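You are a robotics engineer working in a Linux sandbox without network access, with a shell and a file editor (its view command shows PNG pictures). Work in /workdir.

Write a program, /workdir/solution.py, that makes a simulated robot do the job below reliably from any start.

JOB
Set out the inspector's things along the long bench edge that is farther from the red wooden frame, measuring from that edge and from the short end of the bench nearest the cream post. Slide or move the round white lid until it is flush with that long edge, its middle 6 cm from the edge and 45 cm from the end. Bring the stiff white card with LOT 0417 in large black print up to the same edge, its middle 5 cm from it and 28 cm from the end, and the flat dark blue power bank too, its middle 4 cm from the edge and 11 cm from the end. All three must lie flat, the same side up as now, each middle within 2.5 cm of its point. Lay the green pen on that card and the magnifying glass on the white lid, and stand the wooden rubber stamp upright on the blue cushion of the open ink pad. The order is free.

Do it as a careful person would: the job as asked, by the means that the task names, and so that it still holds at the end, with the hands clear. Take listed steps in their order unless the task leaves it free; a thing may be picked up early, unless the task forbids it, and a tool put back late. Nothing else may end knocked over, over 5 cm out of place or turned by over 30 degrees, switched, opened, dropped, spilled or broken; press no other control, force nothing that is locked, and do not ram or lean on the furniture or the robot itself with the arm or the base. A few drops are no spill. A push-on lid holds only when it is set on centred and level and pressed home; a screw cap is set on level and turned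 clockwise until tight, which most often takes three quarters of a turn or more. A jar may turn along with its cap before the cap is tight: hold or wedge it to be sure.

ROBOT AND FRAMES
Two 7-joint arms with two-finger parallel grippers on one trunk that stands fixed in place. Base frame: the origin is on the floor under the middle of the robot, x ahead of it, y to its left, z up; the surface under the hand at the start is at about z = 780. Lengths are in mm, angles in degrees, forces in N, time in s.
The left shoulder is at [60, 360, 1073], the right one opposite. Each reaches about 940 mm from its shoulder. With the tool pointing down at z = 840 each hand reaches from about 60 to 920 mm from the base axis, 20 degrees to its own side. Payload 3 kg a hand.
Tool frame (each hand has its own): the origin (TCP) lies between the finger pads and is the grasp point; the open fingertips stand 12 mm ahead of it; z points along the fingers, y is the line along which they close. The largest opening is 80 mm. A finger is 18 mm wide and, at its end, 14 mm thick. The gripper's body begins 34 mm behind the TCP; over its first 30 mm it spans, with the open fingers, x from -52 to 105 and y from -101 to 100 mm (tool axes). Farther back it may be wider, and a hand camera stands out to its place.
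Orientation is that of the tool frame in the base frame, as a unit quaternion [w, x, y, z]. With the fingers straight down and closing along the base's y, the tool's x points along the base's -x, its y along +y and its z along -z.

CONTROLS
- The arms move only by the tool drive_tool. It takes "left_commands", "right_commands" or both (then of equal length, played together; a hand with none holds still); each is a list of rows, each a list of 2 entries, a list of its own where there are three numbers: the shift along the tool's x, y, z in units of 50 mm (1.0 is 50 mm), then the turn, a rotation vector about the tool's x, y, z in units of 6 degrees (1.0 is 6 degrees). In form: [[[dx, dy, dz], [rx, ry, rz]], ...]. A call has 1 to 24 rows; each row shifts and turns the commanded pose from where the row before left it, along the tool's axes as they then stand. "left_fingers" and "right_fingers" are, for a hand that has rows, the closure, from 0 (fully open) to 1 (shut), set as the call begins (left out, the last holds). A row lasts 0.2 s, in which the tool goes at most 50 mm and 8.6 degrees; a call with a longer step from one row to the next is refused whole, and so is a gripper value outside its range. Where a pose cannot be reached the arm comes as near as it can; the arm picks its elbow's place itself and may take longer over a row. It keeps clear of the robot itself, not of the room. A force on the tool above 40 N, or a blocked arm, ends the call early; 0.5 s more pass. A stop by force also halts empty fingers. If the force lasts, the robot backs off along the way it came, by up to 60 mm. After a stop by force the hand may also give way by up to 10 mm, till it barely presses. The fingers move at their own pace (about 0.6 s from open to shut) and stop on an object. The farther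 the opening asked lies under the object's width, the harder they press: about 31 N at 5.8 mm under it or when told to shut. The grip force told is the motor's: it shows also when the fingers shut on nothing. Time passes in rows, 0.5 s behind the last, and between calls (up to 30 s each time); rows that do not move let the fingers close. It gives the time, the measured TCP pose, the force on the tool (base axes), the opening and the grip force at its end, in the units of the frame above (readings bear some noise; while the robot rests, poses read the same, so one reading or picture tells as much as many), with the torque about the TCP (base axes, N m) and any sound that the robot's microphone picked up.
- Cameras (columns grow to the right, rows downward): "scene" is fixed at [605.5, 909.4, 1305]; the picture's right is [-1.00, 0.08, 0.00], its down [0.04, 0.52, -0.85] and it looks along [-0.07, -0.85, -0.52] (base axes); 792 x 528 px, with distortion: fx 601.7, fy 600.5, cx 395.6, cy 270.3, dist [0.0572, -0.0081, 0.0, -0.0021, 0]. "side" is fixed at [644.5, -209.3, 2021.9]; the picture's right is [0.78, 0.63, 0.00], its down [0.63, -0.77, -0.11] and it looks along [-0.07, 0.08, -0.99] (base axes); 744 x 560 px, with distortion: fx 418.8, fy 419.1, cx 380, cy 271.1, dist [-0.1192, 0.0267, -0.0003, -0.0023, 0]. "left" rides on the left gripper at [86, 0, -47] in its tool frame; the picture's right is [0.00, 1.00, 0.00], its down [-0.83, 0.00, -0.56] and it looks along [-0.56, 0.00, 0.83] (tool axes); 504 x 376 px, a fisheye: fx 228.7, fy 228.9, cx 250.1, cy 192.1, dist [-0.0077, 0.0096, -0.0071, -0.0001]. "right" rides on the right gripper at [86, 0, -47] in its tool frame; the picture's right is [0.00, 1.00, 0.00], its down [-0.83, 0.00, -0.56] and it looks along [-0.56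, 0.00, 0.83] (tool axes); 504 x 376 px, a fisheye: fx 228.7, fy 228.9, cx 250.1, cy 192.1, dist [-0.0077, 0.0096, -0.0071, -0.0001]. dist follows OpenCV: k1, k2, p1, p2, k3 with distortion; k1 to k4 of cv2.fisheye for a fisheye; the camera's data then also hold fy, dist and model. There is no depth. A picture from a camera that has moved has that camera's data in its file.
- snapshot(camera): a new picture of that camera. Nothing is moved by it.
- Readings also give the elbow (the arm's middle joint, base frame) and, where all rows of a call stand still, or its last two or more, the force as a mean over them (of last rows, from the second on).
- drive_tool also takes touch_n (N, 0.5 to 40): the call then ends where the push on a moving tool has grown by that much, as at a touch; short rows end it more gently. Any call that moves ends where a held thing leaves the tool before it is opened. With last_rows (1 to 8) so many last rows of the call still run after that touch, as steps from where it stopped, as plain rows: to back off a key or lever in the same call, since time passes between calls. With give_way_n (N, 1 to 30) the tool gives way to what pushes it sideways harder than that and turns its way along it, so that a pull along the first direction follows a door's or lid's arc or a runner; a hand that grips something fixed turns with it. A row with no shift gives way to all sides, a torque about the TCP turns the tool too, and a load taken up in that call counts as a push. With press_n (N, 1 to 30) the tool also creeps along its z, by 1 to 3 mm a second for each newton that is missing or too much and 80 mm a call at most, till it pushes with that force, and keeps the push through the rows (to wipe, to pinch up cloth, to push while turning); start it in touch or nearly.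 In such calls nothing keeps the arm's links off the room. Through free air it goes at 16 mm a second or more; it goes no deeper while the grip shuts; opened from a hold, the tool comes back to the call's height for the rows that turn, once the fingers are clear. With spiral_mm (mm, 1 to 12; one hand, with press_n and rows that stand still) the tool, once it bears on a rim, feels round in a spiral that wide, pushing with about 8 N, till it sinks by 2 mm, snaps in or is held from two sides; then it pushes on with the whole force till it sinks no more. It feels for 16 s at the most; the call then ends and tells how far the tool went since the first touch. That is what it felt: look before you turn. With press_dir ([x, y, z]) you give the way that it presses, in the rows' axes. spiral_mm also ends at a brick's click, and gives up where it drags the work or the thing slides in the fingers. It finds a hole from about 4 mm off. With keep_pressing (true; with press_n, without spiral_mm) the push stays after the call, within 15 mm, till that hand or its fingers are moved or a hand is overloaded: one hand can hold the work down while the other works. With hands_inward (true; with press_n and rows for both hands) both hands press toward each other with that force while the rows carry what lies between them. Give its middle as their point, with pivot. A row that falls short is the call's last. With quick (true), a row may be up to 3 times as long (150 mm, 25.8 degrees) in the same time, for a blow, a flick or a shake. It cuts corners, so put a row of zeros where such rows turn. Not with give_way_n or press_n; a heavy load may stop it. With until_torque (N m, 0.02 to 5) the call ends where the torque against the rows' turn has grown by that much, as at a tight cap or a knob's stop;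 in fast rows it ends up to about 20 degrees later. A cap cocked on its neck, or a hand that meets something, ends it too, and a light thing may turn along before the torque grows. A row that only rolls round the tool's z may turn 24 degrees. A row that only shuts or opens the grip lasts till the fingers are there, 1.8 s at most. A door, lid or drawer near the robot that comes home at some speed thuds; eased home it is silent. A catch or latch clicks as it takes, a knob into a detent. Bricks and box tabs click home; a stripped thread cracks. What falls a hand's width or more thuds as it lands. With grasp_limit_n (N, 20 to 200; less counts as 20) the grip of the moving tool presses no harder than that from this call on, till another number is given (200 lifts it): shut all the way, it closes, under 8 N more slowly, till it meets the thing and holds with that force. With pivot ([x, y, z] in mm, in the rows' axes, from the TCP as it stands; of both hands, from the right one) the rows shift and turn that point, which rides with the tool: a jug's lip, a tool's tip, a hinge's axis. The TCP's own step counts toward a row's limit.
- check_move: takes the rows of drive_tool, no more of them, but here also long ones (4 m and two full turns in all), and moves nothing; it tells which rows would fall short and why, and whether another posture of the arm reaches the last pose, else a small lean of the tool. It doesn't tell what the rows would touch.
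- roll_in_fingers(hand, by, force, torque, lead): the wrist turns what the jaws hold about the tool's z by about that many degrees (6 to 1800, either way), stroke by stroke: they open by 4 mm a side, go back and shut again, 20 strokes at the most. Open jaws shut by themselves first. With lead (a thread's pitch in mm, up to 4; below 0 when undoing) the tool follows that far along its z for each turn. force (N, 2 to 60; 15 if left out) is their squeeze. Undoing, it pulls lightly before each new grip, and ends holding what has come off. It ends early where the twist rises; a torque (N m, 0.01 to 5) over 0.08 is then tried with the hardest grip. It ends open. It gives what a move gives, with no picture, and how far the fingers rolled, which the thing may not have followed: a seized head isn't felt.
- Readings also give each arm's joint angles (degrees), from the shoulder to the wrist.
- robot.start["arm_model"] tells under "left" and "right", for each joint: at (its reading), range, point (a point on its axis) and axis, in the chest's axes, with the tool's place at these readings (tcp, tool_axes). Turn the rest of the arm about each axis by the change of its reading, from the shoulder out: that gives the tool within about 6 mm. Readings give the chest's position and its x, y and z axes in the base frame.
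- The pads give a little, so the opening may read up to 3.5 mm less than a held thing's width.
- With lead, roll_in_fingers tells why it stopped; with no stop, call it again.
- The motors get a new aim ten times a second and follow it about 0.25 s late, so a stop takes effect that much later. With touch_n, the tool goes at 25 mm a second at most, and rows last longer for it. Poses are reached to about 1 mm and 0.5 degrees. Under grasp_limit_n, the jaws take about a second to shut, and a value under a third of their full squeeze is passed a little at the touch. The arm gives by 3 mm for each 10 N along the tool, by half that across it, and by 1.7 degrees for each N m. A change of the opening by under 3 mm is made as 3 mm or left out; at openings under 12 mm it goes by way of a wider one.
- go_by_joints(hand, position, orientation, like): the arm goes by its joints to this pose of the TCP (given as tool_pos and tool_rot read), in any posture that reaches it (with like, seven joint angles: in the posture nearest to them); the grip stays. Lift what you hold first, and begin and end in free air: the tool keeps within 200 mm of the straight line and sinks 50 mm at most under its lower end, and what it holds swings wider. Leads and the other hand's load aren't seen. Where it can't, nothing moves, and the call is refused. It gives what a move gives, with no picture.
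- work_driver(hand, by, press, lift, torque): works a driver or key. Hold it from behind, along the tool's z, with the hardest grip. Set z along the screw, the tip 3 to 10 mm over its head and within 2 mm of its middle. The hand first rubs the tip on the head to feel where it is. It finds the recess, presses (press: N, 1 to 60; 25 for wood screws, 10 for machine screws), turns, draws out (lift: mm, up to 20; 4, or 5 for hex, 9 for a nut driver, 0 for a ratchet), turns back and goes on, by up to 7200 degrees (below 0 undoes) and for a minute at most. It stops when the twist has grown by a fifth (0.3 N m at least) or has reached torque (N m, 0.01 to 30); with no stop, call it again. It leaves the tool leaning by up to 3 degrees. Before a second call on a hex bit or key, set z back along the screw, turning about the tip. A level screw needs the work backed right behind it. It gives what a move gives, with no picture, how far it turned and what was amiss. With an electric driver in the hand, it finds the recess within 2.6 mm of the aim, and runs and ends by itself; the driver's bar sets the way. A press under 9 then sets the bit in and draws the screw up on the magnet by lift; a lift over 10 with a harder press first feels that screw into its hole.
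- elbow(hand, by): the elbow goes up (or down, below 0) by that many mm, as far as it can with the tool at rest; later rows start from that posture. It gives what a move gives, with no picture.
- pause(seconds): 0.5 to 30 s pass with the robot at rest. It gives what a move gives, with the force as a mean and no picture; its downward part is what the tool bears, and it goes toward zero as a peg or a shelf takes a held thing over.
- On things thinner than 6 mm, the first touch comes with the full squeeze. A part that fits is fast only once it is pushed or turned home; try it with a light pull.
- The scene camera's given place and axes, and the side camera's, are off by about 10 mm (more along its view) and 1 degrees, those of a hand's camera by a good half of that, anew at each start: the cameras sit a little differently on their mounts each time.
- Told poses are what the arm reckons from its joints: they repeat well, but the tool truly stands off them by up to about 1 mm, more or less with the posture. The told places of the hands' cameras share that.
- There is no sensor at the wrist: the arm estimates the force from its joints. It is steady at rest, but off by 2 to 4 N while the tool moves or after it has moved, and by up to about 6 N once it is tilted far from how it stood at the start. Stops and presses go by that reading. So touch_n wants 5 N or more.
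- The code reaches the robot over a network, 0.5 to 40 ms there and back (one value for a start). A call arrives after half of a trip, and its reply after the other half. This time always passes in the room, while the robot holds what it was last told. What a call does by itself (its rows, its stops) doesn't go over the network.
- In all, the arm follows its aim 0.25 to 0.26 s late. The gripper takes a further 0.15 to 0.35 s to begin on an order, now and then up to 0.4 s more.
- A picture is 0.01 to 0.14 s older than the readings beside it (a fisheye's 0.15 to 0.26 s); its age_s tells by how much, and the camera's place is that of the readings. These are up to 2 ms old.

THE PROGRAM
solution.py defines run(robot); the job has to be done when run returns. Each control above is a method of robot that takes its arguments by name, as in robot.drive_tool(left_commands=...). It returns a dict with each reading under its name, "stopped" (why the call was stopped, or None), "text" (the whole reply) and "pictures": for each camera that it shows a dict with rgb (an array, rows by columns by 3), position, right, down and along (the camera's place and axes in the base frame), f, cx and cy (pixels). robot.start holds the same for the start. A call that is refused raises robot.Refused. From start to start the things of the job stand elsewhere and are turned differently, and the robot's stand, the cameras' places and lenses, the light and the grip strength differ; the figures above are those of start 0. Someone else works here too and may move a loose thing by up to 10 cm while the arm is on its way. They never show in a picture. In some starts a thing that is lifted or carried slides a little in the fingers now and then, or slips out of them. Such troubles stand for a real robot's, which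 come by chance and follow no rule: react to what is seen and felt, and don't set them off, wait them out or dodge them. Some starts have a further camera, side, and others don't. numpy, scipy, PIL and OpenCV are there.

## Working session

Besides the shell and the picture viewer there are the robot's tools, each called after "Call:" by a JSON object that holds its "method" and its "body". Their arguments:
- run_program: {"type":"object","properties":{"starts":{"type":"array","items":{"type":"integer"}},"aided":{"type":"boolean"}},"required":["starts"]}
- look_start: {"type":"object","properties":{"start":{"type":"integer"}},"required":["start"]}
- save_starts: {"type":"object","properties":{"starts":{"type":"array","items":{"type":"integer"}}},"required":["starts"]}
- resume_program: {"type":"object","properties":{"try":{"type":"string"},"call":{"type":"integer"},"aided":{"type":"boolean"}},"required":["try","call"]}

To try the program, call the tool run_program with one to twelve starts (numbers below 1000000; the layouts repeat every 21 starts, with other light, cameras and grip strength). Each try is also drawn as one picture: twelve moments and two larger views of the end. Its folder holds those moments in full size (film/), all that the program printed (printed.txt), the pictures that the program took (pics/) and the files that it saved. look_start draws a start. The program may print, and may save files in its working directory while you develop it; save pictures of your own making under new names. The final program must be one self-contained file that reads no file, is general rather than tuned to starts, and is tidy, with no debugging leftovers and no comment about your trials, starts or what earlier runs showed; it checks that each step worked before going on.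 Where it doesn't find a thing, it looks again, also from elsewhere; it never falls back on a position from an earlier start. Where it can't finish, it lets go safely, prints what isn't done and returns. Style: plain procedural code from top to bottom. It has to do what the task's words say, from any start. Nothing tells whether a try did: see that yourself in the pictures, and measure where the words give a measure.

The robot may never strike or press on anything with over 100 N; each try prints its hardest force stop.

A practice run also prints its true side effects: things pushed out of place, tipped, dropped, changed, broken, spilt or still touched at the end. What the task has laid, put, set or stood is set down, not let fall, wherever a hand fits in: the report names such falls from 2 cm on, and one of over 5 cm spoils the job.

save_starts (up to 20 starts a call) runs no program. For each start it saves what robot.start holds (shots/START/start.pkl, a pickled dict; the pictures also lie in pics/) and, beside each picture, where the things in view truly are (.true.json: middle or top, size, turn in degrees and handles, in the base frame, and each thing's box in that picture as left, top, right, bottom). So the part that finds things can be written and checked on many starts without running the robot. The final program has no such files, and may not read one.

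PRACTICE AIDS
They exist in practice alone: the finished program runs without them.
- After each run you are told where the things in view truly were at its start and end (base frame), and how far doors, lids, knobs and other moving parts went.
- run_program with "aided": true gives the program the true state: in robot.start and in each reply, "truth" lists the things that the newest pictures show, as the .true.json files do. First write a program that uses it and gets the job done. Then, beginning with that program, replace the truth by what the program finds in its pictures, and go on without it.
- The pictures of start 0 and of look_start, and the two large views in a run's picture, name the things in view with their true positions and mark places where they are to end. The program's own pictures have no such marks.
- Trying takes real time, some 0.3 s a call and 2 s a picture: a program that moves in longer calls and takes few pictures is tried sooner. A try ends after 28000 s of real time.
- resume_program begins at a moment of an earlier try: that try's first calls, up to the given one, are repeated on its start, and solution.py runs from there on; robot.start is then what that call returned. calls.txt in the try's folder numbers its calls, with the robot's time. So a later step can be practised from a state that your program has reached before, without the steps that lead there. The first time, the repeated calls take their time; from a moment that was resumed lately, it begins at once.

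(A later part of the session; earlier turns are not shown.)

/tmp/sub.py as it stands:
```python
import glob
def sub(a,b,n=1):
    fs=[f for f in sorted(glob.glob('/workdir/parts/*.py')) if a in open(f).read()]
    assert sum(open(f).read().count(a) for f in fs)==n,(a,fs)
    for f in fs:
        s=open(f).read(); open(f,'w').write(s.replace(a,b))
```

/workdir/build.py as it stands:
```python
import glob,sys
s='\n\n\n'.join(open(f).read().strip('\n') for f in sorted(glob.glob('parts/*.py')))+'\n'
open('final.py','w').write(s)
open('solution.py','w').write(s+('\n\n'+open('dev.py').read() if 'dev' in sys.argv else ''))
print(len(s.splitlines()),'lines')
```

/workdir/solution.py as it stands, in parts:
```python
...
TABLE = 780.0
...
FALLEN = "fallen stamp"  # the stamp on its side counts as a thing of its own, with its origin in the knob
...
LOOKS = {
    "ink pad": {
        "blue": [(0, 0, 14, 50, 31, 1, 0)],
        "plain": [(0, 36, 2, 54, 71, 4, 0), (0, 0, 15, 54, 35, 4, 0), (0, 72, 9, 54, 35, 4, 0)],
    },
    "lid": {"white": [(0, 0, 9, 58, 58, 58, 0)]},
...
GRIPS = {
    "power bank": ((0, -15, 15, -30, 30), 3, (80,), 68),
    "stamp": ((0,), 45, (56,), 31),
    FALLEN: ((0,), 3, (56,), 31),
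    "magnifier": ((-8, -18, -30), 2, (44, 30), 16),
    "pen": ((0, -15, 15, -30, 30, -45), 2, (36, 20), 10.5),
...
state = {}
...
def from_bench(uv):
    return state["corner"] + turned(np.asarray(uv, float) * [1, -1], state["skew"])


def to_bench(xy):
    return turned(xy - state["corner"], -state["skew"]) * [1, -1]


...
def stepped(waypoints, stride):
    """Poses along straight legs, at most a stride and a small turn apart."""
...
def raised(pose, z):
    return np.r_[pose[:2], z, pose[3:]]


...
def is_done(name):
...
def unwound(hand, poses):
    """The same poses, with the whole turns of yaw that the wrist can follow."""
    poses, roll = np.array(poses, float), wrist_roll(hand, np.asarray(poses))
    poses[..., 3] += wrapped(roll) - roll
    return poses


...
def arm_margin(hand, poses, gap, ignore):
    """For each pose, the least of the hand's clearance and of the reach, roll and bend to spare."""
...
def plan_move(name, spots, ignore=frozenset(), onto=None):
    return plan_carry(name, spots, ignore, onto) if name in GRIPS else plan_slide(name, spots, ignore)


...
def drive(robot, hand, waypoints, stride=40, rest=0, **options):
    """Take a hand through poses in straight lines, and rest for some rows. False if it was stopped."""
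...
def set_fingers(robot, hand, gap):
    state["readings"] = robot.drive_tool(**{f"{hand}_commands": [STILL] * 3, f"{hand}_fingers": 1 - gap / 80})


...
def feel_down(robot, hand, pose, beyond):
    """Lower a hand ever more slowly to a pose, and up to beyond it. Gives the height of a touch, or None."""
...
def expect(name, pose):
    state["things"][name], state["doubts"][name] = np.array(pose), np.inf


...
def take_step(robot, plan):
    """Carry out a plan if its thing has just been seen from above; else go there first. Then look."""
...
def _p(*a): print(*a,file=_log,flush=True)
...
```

```bash
cd /workdir && n=$(grep -n "PLAN" runs/022_start73/dev.txt | head -1 | cut -d: -f1); sed -n "$n,\$p" runs/022_start73/dev.txt | grep -v "^    [0-9]* t[0-9]* . n[0-9]* {.*fingers.*904\|n[0-9]  \[.* 90[45]" | cut -c1-210 | head -70
```

```text
PLAN stamp left m12.4 c16.2 from [141.6 684. ] [  59.4 -104.6  -20. ] to [230.8 556.9] [ 73.4 -29.7 -20. ] spot [230.8 556.9] 270 ('route', [[200.0, 684.0], [200.0, 684.0], [200.0, 557.0]], 89) 0.5s
    23 t490 l n24 {'left_fingers': 0.30000000000000004} [ 493.6 -202.3  919.9] F [-0.1  2.1  0.1] gap 56.1 q7 -29.7  
    24 t491 l n6 {'left_fingers': 0.30000000000000004} [ 492.4 -236.7  906.3] F [1.4 1.8 0. ] gap 56.1 q7 -57.2  
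  look#0 fallen stamp [128.1 690.2] z0 y197 s0.82
PLAN fallen stamp right m19.1 c36.5 from [128.1 690.2] [15.  16.6  0. ] to [ 90. 680.] [15. 20.  0.] spot [ 90. 680.] 200 ('route', [], 45) 0.6s
    26 t502 l n24  [455.2  -4.1 947. ] F [-0.6  0.5 -0.7] gap 56.1 q7 41.0  
    27 t508 l n21  [ 329.8  579.5 1048.5] F [ 1.   0.7 -0.7] gap 56.1 q7 -11.2  
    28 t512 r n17 {'right_fingers': 0.30000000000000004} [ 478.3 -242.8  903.4] F [-0.6  0.3 -1. ] gap 56.1 q7 -1.3  
  look#1 fallen stamp [128.3 688.9] z0 y197 s0.90
PLAN fallen stamp right m19.1 c35.5 from [128.3 688.9] [15.  17.5  0. ] to [ 90. 680.] [15. 20.  0.] spot [ 90. 680.] 200 ('route', [], 45) 0.6s
    30 t516 r n3 {'right_fingers': 0.30000000000000004} [ 478.2 -241.9  905.7] F [-1.2  0.3 -0.9] gap 56.1 q7 -2.5  
    31 t518 r n4 {'touch_n': 9} [ 478.6 -241.   843.1] F [-1.1  0.6 -0.7] gap 56.1 q7 1.2  
  close#2 fallen stamp True score 0.82 shift 1.9 true 0.0
    33 t521 r n2 {'touch_n': 9} [ 478.5 -241.2  818.8] F [-0.1  0.9 -0.5] gap 56.1 q7 2.2  
    34 t523 r n7 {'touch_n': 9} [ 480.1 -241.4  802.3] F [-0.9  0.4 -0.7] gap 56.1 q7 2.5  
    35 t525 r n7 {'touch_n': 5} [ 478.2 -241.9  794.9] F [-0.2  1.3  0. ] gap 56.1 q7 3.5  
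    36 t527 r n3 {'right_fingers': 1.0} [ 478.1 -242.   794.9] F [ 0.   1.3 -0.1] gap 29.7 q7 3.5  
      TRUE stamp [ 500. -235.  795.  107.   89.] -> [ 501. -235.  826.  107.   90.]
    37 t528 r n4  [ 479.2 -242.   824.9] F [-0.7 -0.4 -1.7] gap 29.7 q7 1.2  
      TRUE stamp [ 501. -235.  826.  107.   90.] -> [ 462. -225.  826.  109.   89.]
    38 t530 r n3  [ 440.2 -232.5  825. ] F [-0.6  1.4 -2.6] gap 29.7 q7 2.2  
      TRUE stamp [ 462. -225.  826.  109.   89.] -> [ 463. -224.  819.  109.   89.]
    39 t530 r n2 {'touch_n': 9} [ 441.6 -232.3  818.9] F [-1.   1.2 -0.8] gap 29.7 q7 2.7  
      TRUE stamp [ 463. -224.  819.  109.   89.] -> [ 461. -225.  803.  109.   89.]
    40 t532 r n7 {'touch_n': 9} [ 439.5 -232.7  801.9] F [-0.9  1.1 -0.3] gap 29.7 q7 4.3  
      TRUE stamp [ 461. -225.  803.  109.   89.] -> [ 462. -225.  796.  110.   89.]
    41 t535 r n10 {'touch_n': 5} [ 440.3 -233.   794.9] F [-1.6  0.6 -0.6] gap 29.7 q7 3.7 TOUCH 
    42 t536 r n3 {'right_fingers': 0.30000000000000004} [ 440.3 -233.   794.9] F [-1.4  0.8 -1. ] gap 55.8 q7 3.7  
  look#3 fallen stamp [ 90.5 679. ] z0 y200 s0.89
PLAN fallen stamp left m7.8 c17.3 from [ 90.5 679. ] [  18.  -160.2   42. ] to [ 90.5 679. ] [  60.1 -160.2  -43. ] spot [ 90.5 679. ] 200 ('route', [[91.0, 679.0], [91.0, 679.0], [91.0, 679.0], [91.0, 679.0], 
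    46 t544 r n12  [ 328.3 -580.3 1049.3] F [-0.5  1.1 -1. ] gap 55.8 q7 -30.0  
    47 t549 l n24 {'left_fingers': 0.30000000000000004} [ 432.  -169.9  916.6] F [-0.5 -0.4 -0.5] gap 56.1 q7 -59.0  
    48 t550 l n4 {'left_fingers': 0.30000000000000004} [ 440.5 -232.   906.6] F [-0.7  0.8 -0.9] gap 56.1 q7 -64.6  
  look#4 ink pad [233.8 558.9] z0 y90 e[-1.9 -1.2]; fallen stamp [ 92.3 678.8] z0 y200 s0.90
PLAN fallen stamp left m7.8 c15.3 from [ 92.3 678.8] [  18.  -160.3   42. ] to [ 92.3 678.8] [  60.1 -160.3  -43. ] spot [ 92.3 678.8] 200 ('route', [[92.0, 679.0], [92.0, 679.0], [92.0, 679.0], [92.0, 679.0], 
    51 t556 l n4 {'touch_n': 9} [ 443.1 -231.8  843.5] F [ 0.4 -0.6  2. ] gap 56.1 q7 -61.6  
  close#5 fallen stamp True score 0.84 shift 0.5 true 0.0
    53 t559 l n2 {'touch_n': 9} [ 442.9 -231.4  822.2] F [-0.1  0.2  1.2] gap 56.1 q7 -60.3  
    54 t560 l n7 {'touch_n': 9} [ 442.8 -231.7  804.8] F [-1.  -0.4  1.8] gap 56.1 q7 -59.3  
    55 t562 l n6 {'touch_n': 5} [ 444.  -231.3  798.7] F [-1.6 -0.1  1.3] gap 56.1 q7 -59.0  
    56 t564 l n3 {'left_fingers': 1.0} [ 443.9 -231.6  798.7] F [-1.5  0.3  2.7] gap 29.7 q7 -59.0  
      TRUE stamp [ 462. -225.  795.  109.   89.] -> [ 461. -224.  803.  110.   89.]
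    57 t565 l n2  [ 442.5 -231.2  805.9] F [ 0.1 -0.7 -2.4] gap 29.7 q7 -59.3  
      TRUE stamp [ 461. -224.  803.  110.   89.] -> [ 442. -231.  833.  109.    5.]
    58 t569 l n17  [ 443.3 -230.9  852.9] F [ 0.3  2.5 -1.2] gap 29.7 q7 -116.2  
    59 t570 l n2 {'touch_n': 9} [ 442.2 -231.6  851.8] F [ 0.5  2.2 -0.8] gap 29.7 q7 -116.2  
      TRUE stamp [ 441. -232.  832.  109.    4.] -> [ 442. -231.  827.  110.    5.]
    60 t570 l n2 {'touch_n': 9} [ 443.2 -231.2  846.8] F [-0.1  2.4  0.5] gap 29.7 q7 -116.3  
      TRUE stamp [ 442. -231.  827.  110.    5.] -> [ 442. -231.  820.  110.    5.]
    61 t573 l n10 {'touch_n': 5} [ 443.1 -231.6  839.8] F [1.  2.  1.3] gap 29.7 q7 -116.5 TOUCH 
      TRUE stamp [ 442. -231.  820.  110.    5.] -> [ 445. -231.  819.  110.    0.]
    62 t574 l n3 {'left_fingers': 0.30000000000000004} [ 443.1 -231.6  839.9] F [1.  2.3 0.9] gap 55.8 q7 -116.5  
  look#6 
PLAN fallen stamp left m7.8 c16.8 from [ 92.5 679. ] [  18. -160.   42.] to [ 92.5 679. ] [  60.1 -160.   -43. ] spot [ 92.5 679. ] 200 ('route', [[93.0, 679.0], [93.0, 679.0], [93.0, 679.0], [93.0, 679.0], [93
    66 t581 l n16 {'left_fingers': 0.30000000000000004} [ 442.7 -231.7  905.4] F [ 1.  -0.9 -0.2] gap 55.8 q7 -62.9  
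  look#7 ink pad [233.6 558.7] z0 y90 e[-2.1 -1. ]; stamp [ 93.6 677.7] z0 y109 e[-0.8  0.7]
PLAN stamp left m13.6 c12.0 from [ 93.6 677.7] [ 59.4 -10.8 -20. ] to [229.6 552.7] [ 73.4 -30.2 -20. ] spot [229.6 552.7] 90 ('route', [], 89) 0.4s
  look#8 stamp [ 92.1 679. ] z0 y109 e[-2.3 -0.7]
PLAN stamp left m13.6 c10.6 from [ 92.1 679. ] [ 59.4 -10.6 -20. ] to [229.6 552.7] [ 73.4 -30.2 -20. ] spot [229.6 552.7] 90 ('route', [], 89) 0.4s
    72 t594 l n1 {'touch_n': 9} [ 442.9 -231.1  890.7] F [ 1.   0.5 -0.2] gap 55.8 q7 60.2  
  close#9 stamp True score 0.79 shift 0.7 true 2.4
    74 t597 l n2 {'touch_n': 9} [ 442.1 -232.4  862.8] F [ 0.8  0.9 -0.2] gap 55.8 q7 60.3  
    75 t599 l n7 {'touch_n': 9} [ 443.2 -231.2  846.5] F [1.2 1.4 0.5] gap 55.8 q7 60.6  
    76 t600 l n6 {'touch_n': 5} [ 442.5 -231.9  839.6] F [0.5 1.3 0.6] gap 55.8 q7 60.8  
    77 t602 l n3 {'left_fingers': 1.0} [ 442.6 -232.   839.7] F [0.5 1.2 0.5] gap 30.0 q7 60.8  
      TRUE stamp [ 445. -231.  819.  109.    0.] -> [ 445. -230.  849.  110.    1.]
    78 t603 l n4  [ 442.1 -230.7  869.6] F [ 0.4  1.9 -1.2] gap 30.0 q7 60.8  
      TRUE stamp [ 445. -230.  849.  110.    1.] -> [ 581. -107.  848.   90.    0.]
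    79 t607 l n11  [ 579.2 -106.9  868.7] F [ 0.2  1.3 -1.5] gap 30.0 q7 20.2  
      TRUE stamp [ 581. -107.  848.   90.    0.] -> [ 583. -104.  849.   90.    0.]
```

View /workdir/runs/022_start73/film.png

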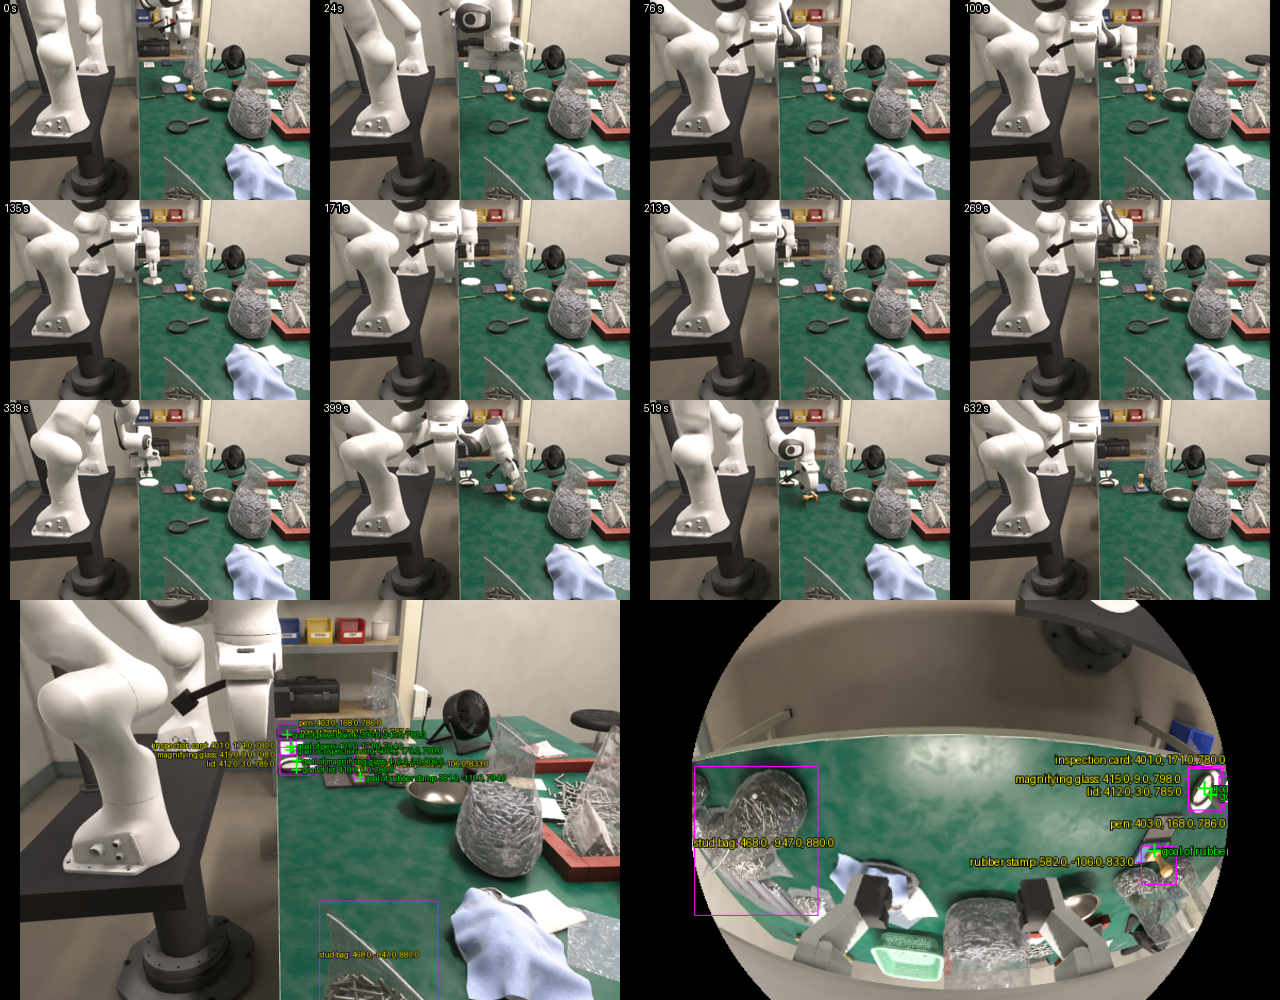

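```bash
cd /workdir && cat > falltest.py <<'EOF'


# ---- dev only: drop the stamp on purpose and recover
_set_out, _carry = set_out, carry
def set_out(robot):
    rng = np.random.default_rng(int(abs(state['things']['pen'][0])*1000))
    _set_out(robot)
    for k in range(5):
        if 'stamp' not in state['things']: break
        global carry
        done = []
        def carry(robot, plan):
            hand, pick = plan['hand'], plan['start']
            for _ in range(500):
                pad = state['things']['ink pad']
                xy = pad[:2] + rng.uniform(-110, 110, 2) if rng.random() < .5 else from_bench((rng.uniform(50, 260), rng.uniform(540, 950)))
                to = unwound(hand, np.r_[xy, TABLE + 92, rng.uniform(0, 360), rng.choice([-35, 35])])
                if to_bench(xy)[0] > 50 and to_bench(xy)[1] > 540 and arm_margin(hand, stepped([raised(pick, TABLE + 105), raised(to, TABLE+105), to], 15), 56, {'stamp'}).min() > 4: break
            feel_down(robot, hand, pick, 0); set_fingers(robot, hand, 0)
            drive(robot, hand, [raised(pick, TABLE + 105), raised(to, TABLE + 105), to], 18)
            expect('stamp', np.r_[xy, TABLE, 0]); set_fingers(robot, hand, 56); set_fingers(robot, hand, 56); done.append(1)
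            _p('DROPPED at', to_bench(xy)); return True
        saved = GRIPS['stamp']
        for _ in range(4):
            if done: break
            state['tries'] = dict.fromkeys(LOOKS, 0)
            take_step(robot, plan_move('stamp', np.r_[state['things']['stamp'], 0][None], onto='ink pad'))
        carry = _carry
        t = _T['stamp'].copy(); t0 = state['readings']['time']; state['searches'] = 0; state['setbacks'].clear()
        state['tries'] = dict.fromkeys(LOOKS, 0)
        _set_out(robot)
        print('fell', to_bench(t[:2]), t[2:], '->', 'OK' if is_done('stamp') else 'FAILED', (_T['stamp'][:3] - _T['ink pad'][:3]), 'tries', state['tries']['stamp'], state['tries'][FALLEN], 'searches', state['searches'], f"{state['readings']['time']-t0:.0f}s")
EOF
cat > /tmp/e.py <<'EOF'
from sub import sub
sub('''BODY = [(0, y, -34, 33) for y in (-70, -35, 0, 35, 70)] + [(-22, 0, -34, 31), (50, 0, -34, 22), (84, 0, -34, 22),
                                                           (0, 0, -130, 52)]
''','''BODY = [(0, y, -34, 33) for y in (-70, -35, 0, 35, 70)] + [
    (-22, 0, -34, 31), (50, 0, -34, 22), (84, 0, -34, 22), (0, 0, -130, 52), (0, 0, -200, 52)]
''')
EOF
cd /tmp && python3 e.py && cd /workdir && python3 build.py dev && python3 dry.py "[0]" | cut -c1-150 | tail -22 | grep -- "t-\|t12\|t24\|bad" ; cat falltest.py >> solution.py
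```

```text
1163 lines
 0  4s worst 4 pow.l m4 y-90>-90 t0 h30 | pen.l m22 y-107>-90 t0 h30 | mag.r m24 y65>60 t0 h30 | sta.r m14 y16>-30 t-20 h30
 2  7s worst 7 mag.r m24 y19>60 t0 h30 | sta.r m14 y59>-30 t-20 h30 | pow.l m7 y-90>-90 t0 h30 ASIDE[120. 100.] | pow.l m17 y-90>-90 t0 h30 | pen.r m1
 3  4s worst 7 pow.l m7 y-90>-90 t0 h30 | pen.r m8 y109>90 t24 h30 | mag.r m20 y-32>75 t0 h105 | sta.l m14 y-23>-30 t-20 h30
 5  5s worst 10 pow.l m14 y-90>-90 t0 h30 | pen.l m17 y3>-90 t0 h30 | mag.r m16 y132>105 t0 h30 | sta.r m11 y-47>-30 t-14 h30
 6  3s worst 10 pow.l m15 y-90>-90 t0 h30 | pen.l m16 y-107>-90 t0 h30 | mag.r m16 y-37>75 t0 h30 | sta.l m14 y-79>25 t-20 h30
 8  5s worst 14 pow.l m16 y-90>-90 t0 h30 | pen.l m19 y-15>-90 t0 h30 | mag.r m20 y57>75 t0 h30 | sta.l m14 y-54>25 t-20 h30
10  3s worst 11 pow.l m15 y-90>-90 t0 h30 | pen.r m17 y8>90 t0 h30 | mag.r m18 y18>75 t0 h30 | sta.l m11 y-4>-30 t-20 h30
16  5s worst 8 pow.l m15 y-90>-90 t0 h30 | pen.l m16 y-12>-90 t0 h30 | mag.r m8 y138>75 t0 h38 | sta.l m14 y-21>25 t-20 h30
17  4s worst 13 pow.l m14 y-90>-90 t0 h30 | pen.l m15 y-90>-90 t0 h30 | mag.r m15 y7>60 t0 h30 | sta.l m13 y20>-15 t-20 h30
18  6s worst 9 pow.l m15 y-90>-90 t0 h30 | pen.r m15 y22>90 t0 h38 | mag.r m18 y6>45 t0 h105 | sta.l m9 y-130>-30 t-20 h30
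19  3s worst 12 pow.l m14 y-90>-90 t0 h30 | pen.r m14 y12>90 t0 h38 | mag.r m12 y145>90 t0 h38 | sta.r m14 y-26>-30 t-20 h30
0 bad of 21
```

Call:
{"method": "run_program", "body": {"starts": [70,72,85,86,87,88], "aided": true}}

```text
start 70: the program ran to its end; ended at 458 s after 228 calls; force stops 1, the hardest at 40 N; side effects: stamp tipped; stamp was dropped, not set down; rubber stamp was let fall 5 cm into its place; picture: runs/023_start70/film.png
truly, at the start (base frame, mm): lid middle [550.0, 90.0, 785.0], turned 90.0 degrees; bare bench strip top [480.0, -120.0, 780.0], turned 90.0 degrees; inspection card middle [427.0, 337.0, 780.0], turned 90.0 degrees; power bank middle [574.0, 307.0, 787.0], turned 90.0 degrees; pen middle [402.0, -103.0, 785.0], turned -139.0 degrees; magnifying glass middle [435.0, -369.0, 789.0], turned -124.0 degrees; rubber stamp middle [565.0, -235.0, 819.0], turned -79.0 degrees; ink pad top [537.0, -21.0, 794.0], turned 177.0 degrees; green-slip bag middle [685.0, -52.0, 895.0], turned 90.0 degrees; ink pad middle [535.0, -57.0, 788.0], turned 177.0 degrees; steel bowl middle [730.0, -260.0, 809.0], turned 90.0 degrees; rejected pin middle [716.0, -260.0, 788.0], turned 84.0 degrees; rejected pin middle [730.0, -258.0, 788.0], turned -85.0 degrees; blue-slip bag middle [685.0, 112.0, 910.0], turned 90.0 degrees; black desk fan plug middle [844.0, 255.0, 915.0], turned 90.0 degrees; rejected pin middle [744.0, -263.0, 788.0], turned 98.0 degrees
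truly, at the end (base frame, mm): lid middle [413.0, 49.0, 785.0], turned 91.0 degrees; bare bench strip top [480.0, -120.0, 780.0], turned 90.0 degrees; inspection card middle [400.0, 217.0, 780.0], turned 90.0 degrees; power bank middle [390.0, 388.0, 787.0], turned 90.0 degrees; pen middle [401.0, 218.0, 786.0], turned -90.0 degrees; magnifying glass middle [415.0, 58.0, 798.0], turned -106.0 degrees; rubber stamp middle [414.0, -52.0, 795.0], turned 89.0 degrees; ink pad top [536.0, -11.0, 794.0], turned -179.0 degrees; stud bag middle [468.0, -897.0, 880.0], turned 90.0 degrees; collar bag middle [667.0, -698.0, 815.0], turned 90.0 degrees; blue rag middle [679.0, -720.0, 813.0], its own corners [[742.0, -817.0, 783.0], [767.0, -657.0, 781.0], [630.0, -631.0, 796.0], [592.0, -777.0, 782.0]], 68% lying open
truly, parts that move: fan rotor turns from 0 (shut) to 360 (open) degrees: -0 at the start, -0 to -0 on the way, -0 at the end
fell [ 63.3 550.1] [795.  89.  89.] -> FAILED [-122.  -41.    1.] tries 1 0 searches 0 20s
Not done: stamp
calls 228 time 457.9 tries [0, 0, 0, 0, 1, 0, 0, 0] searches 0

start 72: the program ran to its end; ended at 908 s after 441 calls; force stops 0; side effects: none; picture: runs/023_start72/film.png
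truly, at the start (base frame, mm): lid middle [550.0, 90.0, 785.0], turned 90.0 degrees; bare bench strip top [480.0, -120.0, 780.0], turned 90.0 degrees; inspection card middle [424.0, 320.0, 780.0], turned 90.0 degrees; power bank middle [607.0, 310.0, 787.0], turned 90.0 degrees; pen middle [390.0, -130.0, 785.0], turned 90.0 degrees; magnifying glass middle [435.0, -508.0, 789.0], turned -51.0 degrees; rubber stamp middle [581.0, -333.0, 819.0], turned 26.0 degrees; ink pad top [507.0, -118.0, 794.0], turned -5.0 degrees; green-slip bag middle [685.0, -52.0, 895.0], turned 90.0 degrees; blue-slip bag middle [685.0, 112.0, 910.0], turned 90.0 degrees; ink pad middle [510.0, -82.0, 788.0], turned -5.0 degrees; steel bowl middle [730.0, -260.0, 809.0], turned 90.0 degrees; rejected pin middle [716.0, -260.0, 788.0], turned 84.0 degrees; rejected pin middle [730.0, -258.0, 788.0], turned -85.0 degrees; rejected pin middle [744.0, -263.0, 788.0], turned 98.0 degrees; black desk fan plug middle [844.0, 255.0, 915.0], turned 90.0 degrees
truly, at the end (base frame, mm): lid middle [414.0, 50.0, 785.0], turned 92.0 degrees; bare bench strip top [480.0, -120.0, 780.0], turned 90.0 degrees; inspection card middle [396.0, 218.0, 780.0], turned 93.0 degrees; power bank middle [390.0, 389.0, 787.0], turned 90.0 degrees; pen middle [400.0, 219.0, 785.0], turned 93.0 degrees; magnifying glass middle [409.0, 44.0, 798.0], turned 60.0 degrees; rubber stamp middle [505.0, -118.0, 833.0], turned 174.0 degrees; ink pad top [507.0, -118.0, 794.0], turned -5.0 degrees; stud bag middle [468.0, -897.0, 880.0], turned 90.0 degrees; collar bag middle [667.0, -698.0, 815.0], turned 90.0 degrees; blue rag middle [679.0, -720.0, 813.0], its own corners [[742.0, -817.0, 783.0], [767.0, -657.0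, 781.0], [630.0, -631.0, 796.0], [592.0, -777.0, 782.0]], 68% lying open
truly, parts that move: fan rotor turns from 0 (shut) to 360 (open) degrees: -0 at the start, -0 to -0 on the way, -0 at the end
fell [ 66.7 553.9] [819. -87.   0.] -> OK [-1.  1. 39.] tries 2 0 searches 0 43s
fell [142.2 908. ] [ 819. -104.    0.] -> OK [ 1.  0. 39.] tries 2 0 searches 0 64s
fell [ 76.5 695.9] [795.  36.  89.] -> OK [-1.  0. 39.] tries 2 5 searches 0 169s
fell [143.5 692. ] [819.  22.   0.] -> OK [ 1. -1. 39.] tries 3 1 searches 0 54s
fell [ 26.6 647.8] [819. 153.   0.] -> OK [-2.  0. 39.] tries 2 0 searches 0 45s
All six things are set out.
calls 441 time 908.1 tries [0, 0, 0, 0, 2, 0, 0, 0] searches 0

start 85: the program ran to its end; ended at 784 s after 388 calls; force stops 0; side effects: reject pin was pushed out of place; reject pin was pushed out of place; reject pin was pushed out of place; picture: runs/023_start85/film.png
truly, at the start (base frame, mm): lid middle [500.0, 90.0, 785.0], turned 90.0 degrees; bare bench strip top [430.0, -120.0, 780.0], turned 90.0 degrees; inspection card middle [406.0, 334.0, 780.0], turned 90.0 degrees; power bank middle [531.0, 325.0, 787.0], turned 90.0 degrees; pen middle [363.0, -109.0, 785.0], turned 60.0 degrees; magnifying glass middle [373.0, -472.0, 789.0], turned -158.0 degrees; rubber stamp middle [495.0, -321.0, 819.0], turned -148.0 degrees; ink pad top [515.0, -70.0, 794.0], turned 170.0 degrees; ink pad middle [509.0, -106.0, 788.0], turned 170.0 degrees; blue-slip bag middle [635.0, 111.0, 910.0], turned 90.0 degrees; green-slip bag middle [635.0, -53.0, 895.0], turned 90.0 degrees; black desk fan plug middle [794.0, 255.0, 915.0], turned 90.0 degrees; steel bowl middle [680.0, -260.0, 809.0], turned 90.0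 degrees; rejected pin middle [666.0, -260.0, 788.0], turned 84.0 degrees; rejected pin middle [680.0, -258.0, 788.0], turned -85.0 degrees; rejected pin middle [694.0, -263.0, 788.0], turned 98.0 degrees
truly, at the end (base frame, mm): lid middle [361.0, 50.0, 785.0], turned 90.0 degrees; bare bench strip top [430.0, -120.0, 780.0], turned 90.0 degrees; inspection card middle [354.0, 222.0, 780.0], turned 91.0 degrees; power bank middle [339.0, 388.0, 787.0], turned 90.0 degrees; pen middle [353.0, 222.0, 786.0], turned 91.0 degrees; magnifying glass middle [362.0, 61.0, 798.0], turned -105.0 degrees; rubber stamp middle [512.0, -68.0, 833.0], turned -8.0 degrees; ink pad top [515.0, -70.0, 794.0], turned 170.0 degrees; stud bag middle [417.0, -897.0, 880.0], turned 90.0 degrees; collar bag middle [617.0, -699.0, 815.0], turned 90.0 degrees; blue rag middle [629.0, -721.0, 813.0], its own corners [[692.0, -817.0, 783.0], [717.0, -658.0, 781.0], [580.0, -631.0, 796.0], [542.0, -778.0, 782.0]], 68% lying open; white rag middle [689.0, -633.0, 796.0], its own corners [[765.0, -576.0, 781.0], [764.0, -577.0, 783.0], [604.0, -609.0, 815.0], [601.0, -610.0, 807.0]], 39% lying open; large pin bag middle [724.0, -459.0, 910.0], turned 90.0 degrees
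fell [291.  795.1] [819. 152.   0.] -> OK [ 0.  2. 39.] tries 2 0 searches 0 62s
fell [246.  566.1] [ 834. -143.    2.] -> OK [-3. -2. 39.] tries 2 0 searches 0 48s
fell [270.1 804.1] [819. 161.   0.] -> OK [-3.  2. 39.] tries 2 0 searches 0 62s
fell [ 24.  757.2] [819.  23.   0.] -> OK [-6.  1. 39.] tries 2 0 searches 0 63s
fell [130.1 944.2] [819. -65.   0.] -> OK [-3.  2. 39.] tries 2 0 searches 0 62s
All six things are set out.
calls 388 time 784.2 tries [0, 0, 0, 0, 2, 0, 0, 0] searches 0

start 86: the program ran to its end; ended at 964 s after 491 calls; force stops 0; side effects: none; picture: runs/023_start86/film.png
truly, at the start (base frame, mm): lid middle [750.0, 90.0, 785.0], turned 90.0 degrees; bare bench strip top [680.0, -120.0, 780.0], turned 90.0 degrees; inspection card middle [579.0, 317.0, 780.0], turned 90.0 degrees; power bank middle [666.0, 329.0, 787.0], turned 90.0 degrees; pen middle [701.0, -177.0, 785.0], turned -21.0 degrees; magnifying glass middle [661.0, -404.0, 789.0], turned 19.0 degrees; rubber stamp middle [754.0, -266.0, 819.0], turned 179.0 degrees; ink pad top [786.0, -60.0, 794.0], turned 90.0 degrees; ink pad middle [750.0, -60.0, 788.0], turned 90.0 degrees; green-slip bag middle [885.0, -52.0, 895.0], turned 90.0 degrees; steel bowl middle [930.0, -260.0, 809.0], turned 90.0 degrees; rejected pin middle [916.0, -260.0, 788.0], turned 84.0 degrees; rejected pin middle [930.0, -258.0, 788.0], turned -85.0 degrees; rejected pin middle [944.0, -263.0, 788.0], turned 98.0 degrees; large pin bag middle [975.0, -458.0, 910.0], turned 90.0 degrees
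truly, at the end (base frame, mm): lid middle [612.0, 51.0, 785.0], turned 89.0 degrees; bare bench strip top [680.0, -120.0, 780.0], turned 90.0 degrees; inspection card middle [601.0, 220.0, 780.0], turned 91.0 degrees; power bank middle [591.0, 389.0, 787.0], turned 90.0 degrees; pen middle [602.0, 215.0, 786.0], turned 91.0 degrees; magnifying glass middle [608.0, 45.0, 798.0], turned 59.0 degrees; rubber stamp middle [778.0, -59.0, 833.0], turned -89.0 degrees; ink pad top [786.0, -60.0, 794.0], turned 90.0 degrees
fell [163.6 535.1] [ 801. -178.   86.] -> OK [-6. -1. 39.] tries 2 5 searches 0 136s
fell [165.1 893.1] [819. 176.   0.] -> OK [-6.  1. 39.] tries 2 0 searches 0 54s
fell [ 83.  829.2] [795.  85.  89.] -> OK [-6.  1. 39.] tries 3 5 searches 0 130s
fell [145.6 559.1] [826.  10.   7.] -> OK [ 0.  1. 39.] tries 1 0 searches 0 36s
fell [ 73.7 627.2] [819. -43.   0.] -> OK [-8.  1. 39.] tries 2 0 searches 0 63s
All six things are set out.
calls 491 time 964.4 tries [0, 0, 0, 0, 2, 0, 0, 0] searches 0

start 87: the program ran to its end; ended at 925 s after 358 calls; force stops 0; side effects: stamp tipped; stamp was dropped, not set down; rubber stamp was let fall 7 cm into its place; picture: runs/023_start87/film.png
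truly, at the start (base frame, mm): lid middle [600.0, 40.0, 785.0], turned 90.0 degrees; bare bench strip top [530.0, -170.0, 780.0], turned 90.0 degrees; inspection card middle [627.0, 320.0, 780.0], turned 90.0 degrees; power bank middle [542.0, 341.0, 787.0], turned 90.0 degrees; pen middle [555.0, -263.0, 785.0], turned 109.0 degrees; magnifying glass middle [580.0, -529.0, 789.0], turned 148.0 degrees; rubber stamp middle [490.0, -299.0, 819.0], turned -83.0 degrees; ink pad top [636.0, -110.0, 794.0], turned 90.0 degrees; ink pad middle [600.0, -110.0, 788.0], turned 90.0 degrees; green-slip bag middle [735.0, -103.0, 895.0], turned 90.0 degrees; blue-slip bag middle [735.0, 61.0, 910.0], turned 90.0 degrees; steel bowl middle [780.0, -310.0, 809.0], turned 90.0 degrees; rejected pin middle [766.0, -310.0, 788.0], turned 84.0 degrees; black desk fan plug middle [894.0, 205.0, 915.0], turned 90.0 degrees; rejected pin middle [780.0, -308.0, 788.0], turned -85.0 degrees; rejected pin middle [794.0, -313.0, 788.0], turned 98.0 degrees
truly, at the end (base frame, mm): lid middle [463.0, 1.0, 785.0], turned 91.0 degrees; bare bench strip top [530.0, -170.0, 780.0], turned 90.0 degrees; inspection card middle [449.0, 170.0, 780.0], turned 91.0 degrees; power bank middle [440.0, 339.0, 787.0], turned 90.0 degrees; pen middle [449.0, 171.0, 786.0], turned 91.0 degrees; magnifying glass middle [467.0, 7.0, 798.0], turned -119.0 degrees; rubber stamp middle [476.0, -110.0, 795.0], turned -43.0 degrees; ink pad top [636.0, -110.0, 794.0], turned 90.0 degrees
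truly, parts that move: fan rotor turns from 0 (shut) to 360 (open) degrees: -0 at the start, -0 to -0 on the way, -0 at the end
fell [ 74.4 560.4] [795. -43.  89.] -> FAILED [-160.    0.    1.] tries 1 24 searches 0 494s
Not done: stamp
calls 358 time 925.2 tries [0, 0, 0, 0, 1, 24, 0, 0] searches 0

start 88: the program ran to its end; ended at 1156 s after 498 calls; force stops 0; side effects: stamp tipped; reject pin was pushed out of place; reject pin was pushed out of place; reject pin was pushed out of place; stamp was dropped, not set down; rubber stamp was let fall 5 cm into its place; picture: runs/023_start88/film.png
truly, at the start (base frame, mm): lid middle [650.0, 90.0, 785.0], turned 90.0 degrees; bare bench strip top [580.0, -120.0, 780.0], turned 90.0 degrees; inspection card middle [677.0, 227.0, 780.0], turned 90.0 degrees; power bank middle [708.0, 375.0, 787.0], turned 90.0 degrees; pen middle [521.0, -114.0, 785.0], turned 115.0 degrees; magnifying glass middle [603.0, -470.0, 789.0], turned 90.0 degrees; rubber stamp middle [680.0, -246.0, 819.0], turned 126.0 degrees; ink pad top [648.0, -135.0, 794.0], turned -7.0 degrees; ink pad middle [652.0, -99.0, 788.0], turned -7.0 degrees; blue-slip bag middle [785.0, 112.0, 910.0], turned 90.0 degrees; green-slip bag middle [785.0, -52.0, 895.0], turned 90.0 degrees; black desk fan plug middle [944.0, 255.0, 915.0], turned 90.0 degrees; steel bowl middle [830.0, -260.0, 809.0], turned 90.0 degrees; rejected pin middle [816.0, -260.0, 788.0], turned 84.0 degrees; rejected pin middle [830.0, -258.0, 788.0], turned -85.0 degrees
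truly, at the end (base frame, mm): lid middle [514.0, 53.0, 785.0], turned 92.0 degrees; bare bench strip top [580.0, -120.0, 780.0], turned 90.0 degrees; inspection card middle [503.0, 223.0, 780.0], turned 89.0 degrees; power bank middle [489.0, 393.0, 787.0], turned 90.0 degrees; pen middle [503.0, 223.0, 786.0], turned 89.0 degrees; magnifying glass middle [503.0, 48.0, 798.0], turned 66.0 degrees; rubber stamp middle [719.0, -240.0, 795.0], turned 28.0 degrees; ink pad top [648.0, -135.0, 794.0], turned -7.0 degrees; stud bag middle [568.0, -897.0, 880.0], turned 90.0 degrees
truly, parts that move: fan rotor turns from 0 (shut) to 360 (open) degrees: -0 at the start, -0 to -0 on the way, -0 at the end
fell [ 76.3 579.3] [ 819. -150.    0.] -> OK [-1.  1. 39.] tries 2 0 searches 0 46s
fell [ 87.3 550.3] [ 795. -128.   89.] -> OK [-2.  0. 39.] tries 2 5 searches 0 141s
fell [ 91.1 665.3] [819.  19.   0.] -> OK [-2. -2. 39.] tries 2 0 searches 0 45s
fell [268.9 743.7] [795.  28.  89.] -> FAILED [  71. -105.    1.] tries 0 24 searches 1 422s
Not done: stamp
calls 498 time 1156.1 tries [0, 0, 0, 0, 0, 24, 0, 0] searches 1
```

```bash
cd /workdir && f() { n=$(grep -n "DROPPED" runs/023_start$1/dev.txt | sed -n "$2p" | cut -d: -f1); sed -n "$((n-$4)),+$3p" runs/023_start$1/dev.txt | cut -c1-175; }; f 70 1 12 9; echo ======; f 87 1 24 0; echo =====; f 88 4 34 0
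```

```text
    210 t416 l n2 {'touch_n': 9} [535.7  -9.2 874.3] F [-1.2 -1.1  1.2] gap 55.8 q7 50.5  
    211 t418 l n7 {'touch_n': 9} [536.1  -9.2 858.8] F [-0.9 -0.2  1.4] gap 55.8 q7 50.9  
    212 t420 l n7 {'touch_n': 5} [536.3  -9.2 851. ] F [-1.9  0.1  1.6] gap 55.8 q7 51.0  
    213 t421 l n3 {'left_fingers': 1.0} [536.4  -9.5 851.2] F [-1.9 -0.6  1.4] gap 29.6 q7 51.4  
      TRUE stamp [ 535.   -9.  833. -179.    0.] -> [462. -86. 859.  64.  35.]
    214 t426 l n22  [455.8 -97.3 872.2] F [-0.5  0.1  0.9] gap 29.6 q7 -30.7  
      TRUE stamp [462. -86. 859.  64.  35.] -> [414. -52. 795.  89.  89.]
    215 t428 l n3 {'left_fingers': 0.30000000000000004} [455.8 -96.6 872.1] F [0.5 0.  0.8] gap 55.8 q7 -30.6  
    216 t429 l n3 {'left_fingers': 0.30000000000000004} [455.8 -96.6 872.2] F [0.5 0.  1. ] gap 55.8 q7 -30.6  
DROPPED at [105.3 594.9]
    217 t430 l n4  [456.7 -96.4 904.9] F [-0.1 -1.5  1.3] gap 55.8 q7 -32.6  
    218 t431 l n3  [455.3 -96.6 905.1] F [ 0.1 -1.   0.4] gap 55.8 q7 -32.6  
  look#42 ink pad [186.3 509.6] z0 y181 e[ 1.  -0.4]; stamp [ 54.3 553.3] z0 y1 e[-9.1 -3.2]; magnifier [ 65.5 440.5] z10 y255 e[ 1.1 -0.4]
======
DROPPED at [ 80.5 595.4]
    204 t426 l n4  [ 482.2 -145.4  905.1] F [-0.5  1.3  0.6] gap 55.7 q7 56.6  
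    205 t428 l n3  [ 482.2 -145.3  904.9] F [-0.6  1.4  0.7] gap 55.7 q7 56.6  
  look#38 stamp [ 82.1 551.7] z0 y47 e[7.7 8.7]
PLAN stamp left m15.1 c7.8 from [ 82.1 551.7] [ 59.4 -13.  -20. ] to [229.2 559.6] [ 73.4  24.6 -20. ] spot [229.2 559.6] 85 ('route', [], 89) 0.4s
    207 t431 l n12 {'left_fingers': 0.30000000000000004} [ 483.1 -101.1  904.9] F [ 0.2 -2.6 -0.2] gap 55.7 q7 66.2  
  look#39 lid [ 61.3 448.4] z0 y0 e[-0.4  0.9]; fallen stamp [ 89.2 545.6] z0 y49 s0.81; magnifier [ 65.6 442.6] z10 y241 e[-1.1  0.8]
PLAN fallen stamp right m-10.7 c91.6 from [ 89.2 545.6] [15.  48.6  0. ] to [ 90. 680.] [ 15. 100.   0.] spot [ 90. 680.] 100 ('route', [], 45) 0.7s
    209 t441 l n24  [ 470.8  580.2 1050.8] F [-1.1 -0.2  0.9] gap 55.7 q7 -25.9  
    210 t444 l n6  [ 330.8  581.  1051. ] F [ 0.4 -1.7 -0.4] gap 55.7 q7 -32.0  
    211 t466 r n16 {'right_fingers': 0.30000000000000004, 'touch_n': 9} [490.7 -95.1 905. ] F [-1.5  0.1 -2.1] gap 56.1 q7 -16.2  
  look#40 fallen stamp [ 92.2 543.3] z0 y47 s0.71
PLAN fallen stamp right m-10.9 c89.1 from [ 92.2 543.3] [15.  46.8  0. ] to [ 90. 680.] [ 15. 100.   0.] spot [ 90. 680.] 100 ('route', [], 45) 0.9s
    213 t470 r n3 {'right_fingers': 0.30000000000000004, 'touch_n': 9} [493.5 -93.6 905.2] F [-1.7  0.8 -1. ] gap 56.1 q7 -14.9  
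    214 t473 r n4 {'touch_n': 9} [494.2 -92.2 843. ] F [-0.9  0.6  1.5] gap 56.1 q7 -13.4  
  close#41 fallen stamp True score 0.67 shift 1.1 true 0.0
    216 t476 r n2 {'touch_n': 9} [494.1 -92.8 818.9] F [0.8 0.4 0.8] gap 56.1 q7 -13.0  
    217 t478 r n7 {'touch_n': 9} [494.2 -92.6 814.7] F [ 0.5  0.4 -1.2] gap 56.1 q7 -13.2 TOUCH 
    218 t480 r n7  [493.2 -92.6 904.7] F [-0.1 -1.  -1.9] gap 56.1 q7 -14.2  
    219 t481 r n3  [493.1 -92.5 904.7] F [ 0.4 -0.6 -1.7] gap 56.1 q7 -13.5  
  look#42 fallen stamp [ 92.6 543.8] z0 y47 s0.72
PLAN fallen stamp right m-10.0 c89.5 from [ 92.6 543.8] [16.6 46.7 12. ] to [ 90. 680.] [ 16.6 100.   12. ] spot [ 90. 680.] 100 ('route', [], 47) 0.6s
    221 t484 r n4 {'right_fingers': 0.30000000000000004, 'touch_n': 9} [494.9 -94.  905.9] F [-1.   1.3 -0.7] gap 56.1 q7 -11.2  
    222 t487 r n4 {'touch_n': 9} [494.2 -93.5 842.3] F [-0.4 -1.  -0.4] gap 56.1 q7 -9.5  
  close#43 fallen stamp True score 0.73 shift 1.9 true 0.0
=====
DROPPED at [225.2 681.9]
    370 t730 l n4  [ 675.2 -178.3  904.6] F [ 1.6 -0.7  1.6] gap 55.4 q7 85.8  
    371 t731 l n3  [ 674.9 -177.6  904.7] F [ 2.1 -0.3  1.9] gap 55.4 q7 85.5  
  look#77 ink pad [196.  638.8] z0 y-7 e[-2.1 -0.3]; stamp MISSING
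    373 t740 l n24  [ 598.3  428.  1022.2] F [1.2 0.  1.3] gap 55.4 q7 -5.1  
    374 t743 l n13  [ 330.   578.9 1051.5] F [-0.5  1.9  0.5] gap 55.4 q7 -55.2  
    375 t746 r n14 {'right_fingers': 0} [ 559.2 -177.7 1010.3] F [-0.9  0.9 -1.6] gap 79.6 q7 20.2  
  look#78 stamp MISSING
    377 t750 r n10 {'right_fingers': 0} [ 600.5 -178.9  970.3] F [-1.2  1.1 -2.7] gap 79.6 q7 69.5  
  look#79 stamp MISSING
    379 t754 r n10 {'right_fingers': 0} [ 559.6 -116.3 1039.8] F [-1.9  1.3 -0.9] gap 79.6 q7 26.6  
  look#80 stamp MISSING
    381 t760 r n13 {'right_fingers': 0} [ 598.8 -116.3  979.8] F [-1.3 -0.1 -1.2] gap 79.6 q7 95.8  
  look#81 stamp MISSING
    383 t767 r n24 {'right_fingers': 0} [ 600.1  -17.  1001. ] F [-1.1  0.  -1.9] gap 79.6 q7 -35.7  
    384 t768 r n1 {'right_fingers': 0} [ 600.1  -17.1 1001. ] F [-1.2  0.2 -1.8] gap 79.6 q7 -35.7  
  look#82 stamp MISSING
    386 t772 r n14 {'right_fingers': 0} [ 560.6 -396.6 1038.6] F [-1.7  0.1 -1.2] gap 79.6 q7 -5.3  
  look#83 fallen stamp [278.3 760.5] z0 y299 s0.80
PLAN fallen stamp right m-7.1 c98.5 from [278.3 760.5] [ 17.6 119.5  24. ] to [150. 920.] [ 17.6 100.   24. ] spot [150. 920.] 280 ('route', [[105.0, 760.0], [105.0, 920.0]], 
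    388 t790 r n24 {'right_fingers': 0.30000000000000004, 'touch_n': 9} [ 729.1 -257.6  905.7] F [-0.8  0.6 -2.3] gap 55.7 q7 -77.3  
    389 t791 r n2 {'right_fingers': 0.30000000000000004, 'touch_n': 9} [ 729.1 -257.7  905.9] F [-0.7  0.5 -2.1] gap 55.7 q7 -77.2  
  look#84 fallen stamp [278.6 761.8] z0 y298 s0.92
PLAN fallen stamp right m-9.2 c103.3 from [278.6 761.8] [ 17.6 118.3  24. ] to [150. 920.] [ 17.6 100.   24. ] spot [150. 920.] 280 ('route', [[105.0, 762.0], [105.0, 920.0]],
    391 t796 r n3 {'right_fingers': 0.30000000000000004, 'touch_n': 9} [ 729.4 -257.6  904.8] F [-1.2  0.5 -3. ] gap 55.7 q7 -76.4  
    392 t800 r n4 {'touch_n': 9} [ 727.4 -257.2  851.3] F [-1.7  0.2 -0.1] gap 55.7 q7 -72.6 TOUCH 
    393 t801 r n5  [ 727.9 -257.9  904.4] F [-1.1  0.6 -3.4] gap 55.7 q7 -77.0  
    394 t802 r n3  [ 728.7 -258.   904.1] F [-1.8  0.  -1.5] gap 55.7 q7 -76.5  
  look#85 fallen stamp [278.3 762. ] z0 y298 s0.92
PLAN fallen stamp right m-9.3 c107.5 from [278.3 762. ] [ 17.6 118.1  24. ] to [150. 920.] [ 17.6 100.   24. ] spot [150. 920.] 280 ('route', [[105.0, 762.0], [105.0, 920.0]],
    396 t808 r n3 {'right_fingers': 0.30000000000000004, 'touch_n': 9} [ 728.8 -258.2  905.7] F [-1.9  0.7 -1.3] gap 55.7 q7 -76.2  
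    397 t811 r n4 {'touch_n': 9} [ 727.9 -258.3  846.3] F [ 0.4  0.7 -2.4] gap 55.7 q7 -73.1 TOUCH 
    398 t812 r n5  [ 728.2 -258.3  905.1] F [-0.7  0.5 -1.3] gap 55.7 q7 -77.2  
    399 t814 r n3  [ 728.2 -258.2  905. ] F [-1.1  0.4 -1.7] gap 55.7 q7 -76.6  
  look#86 fallen stamp [278.7 762. ] z0 y299 s0.92
```

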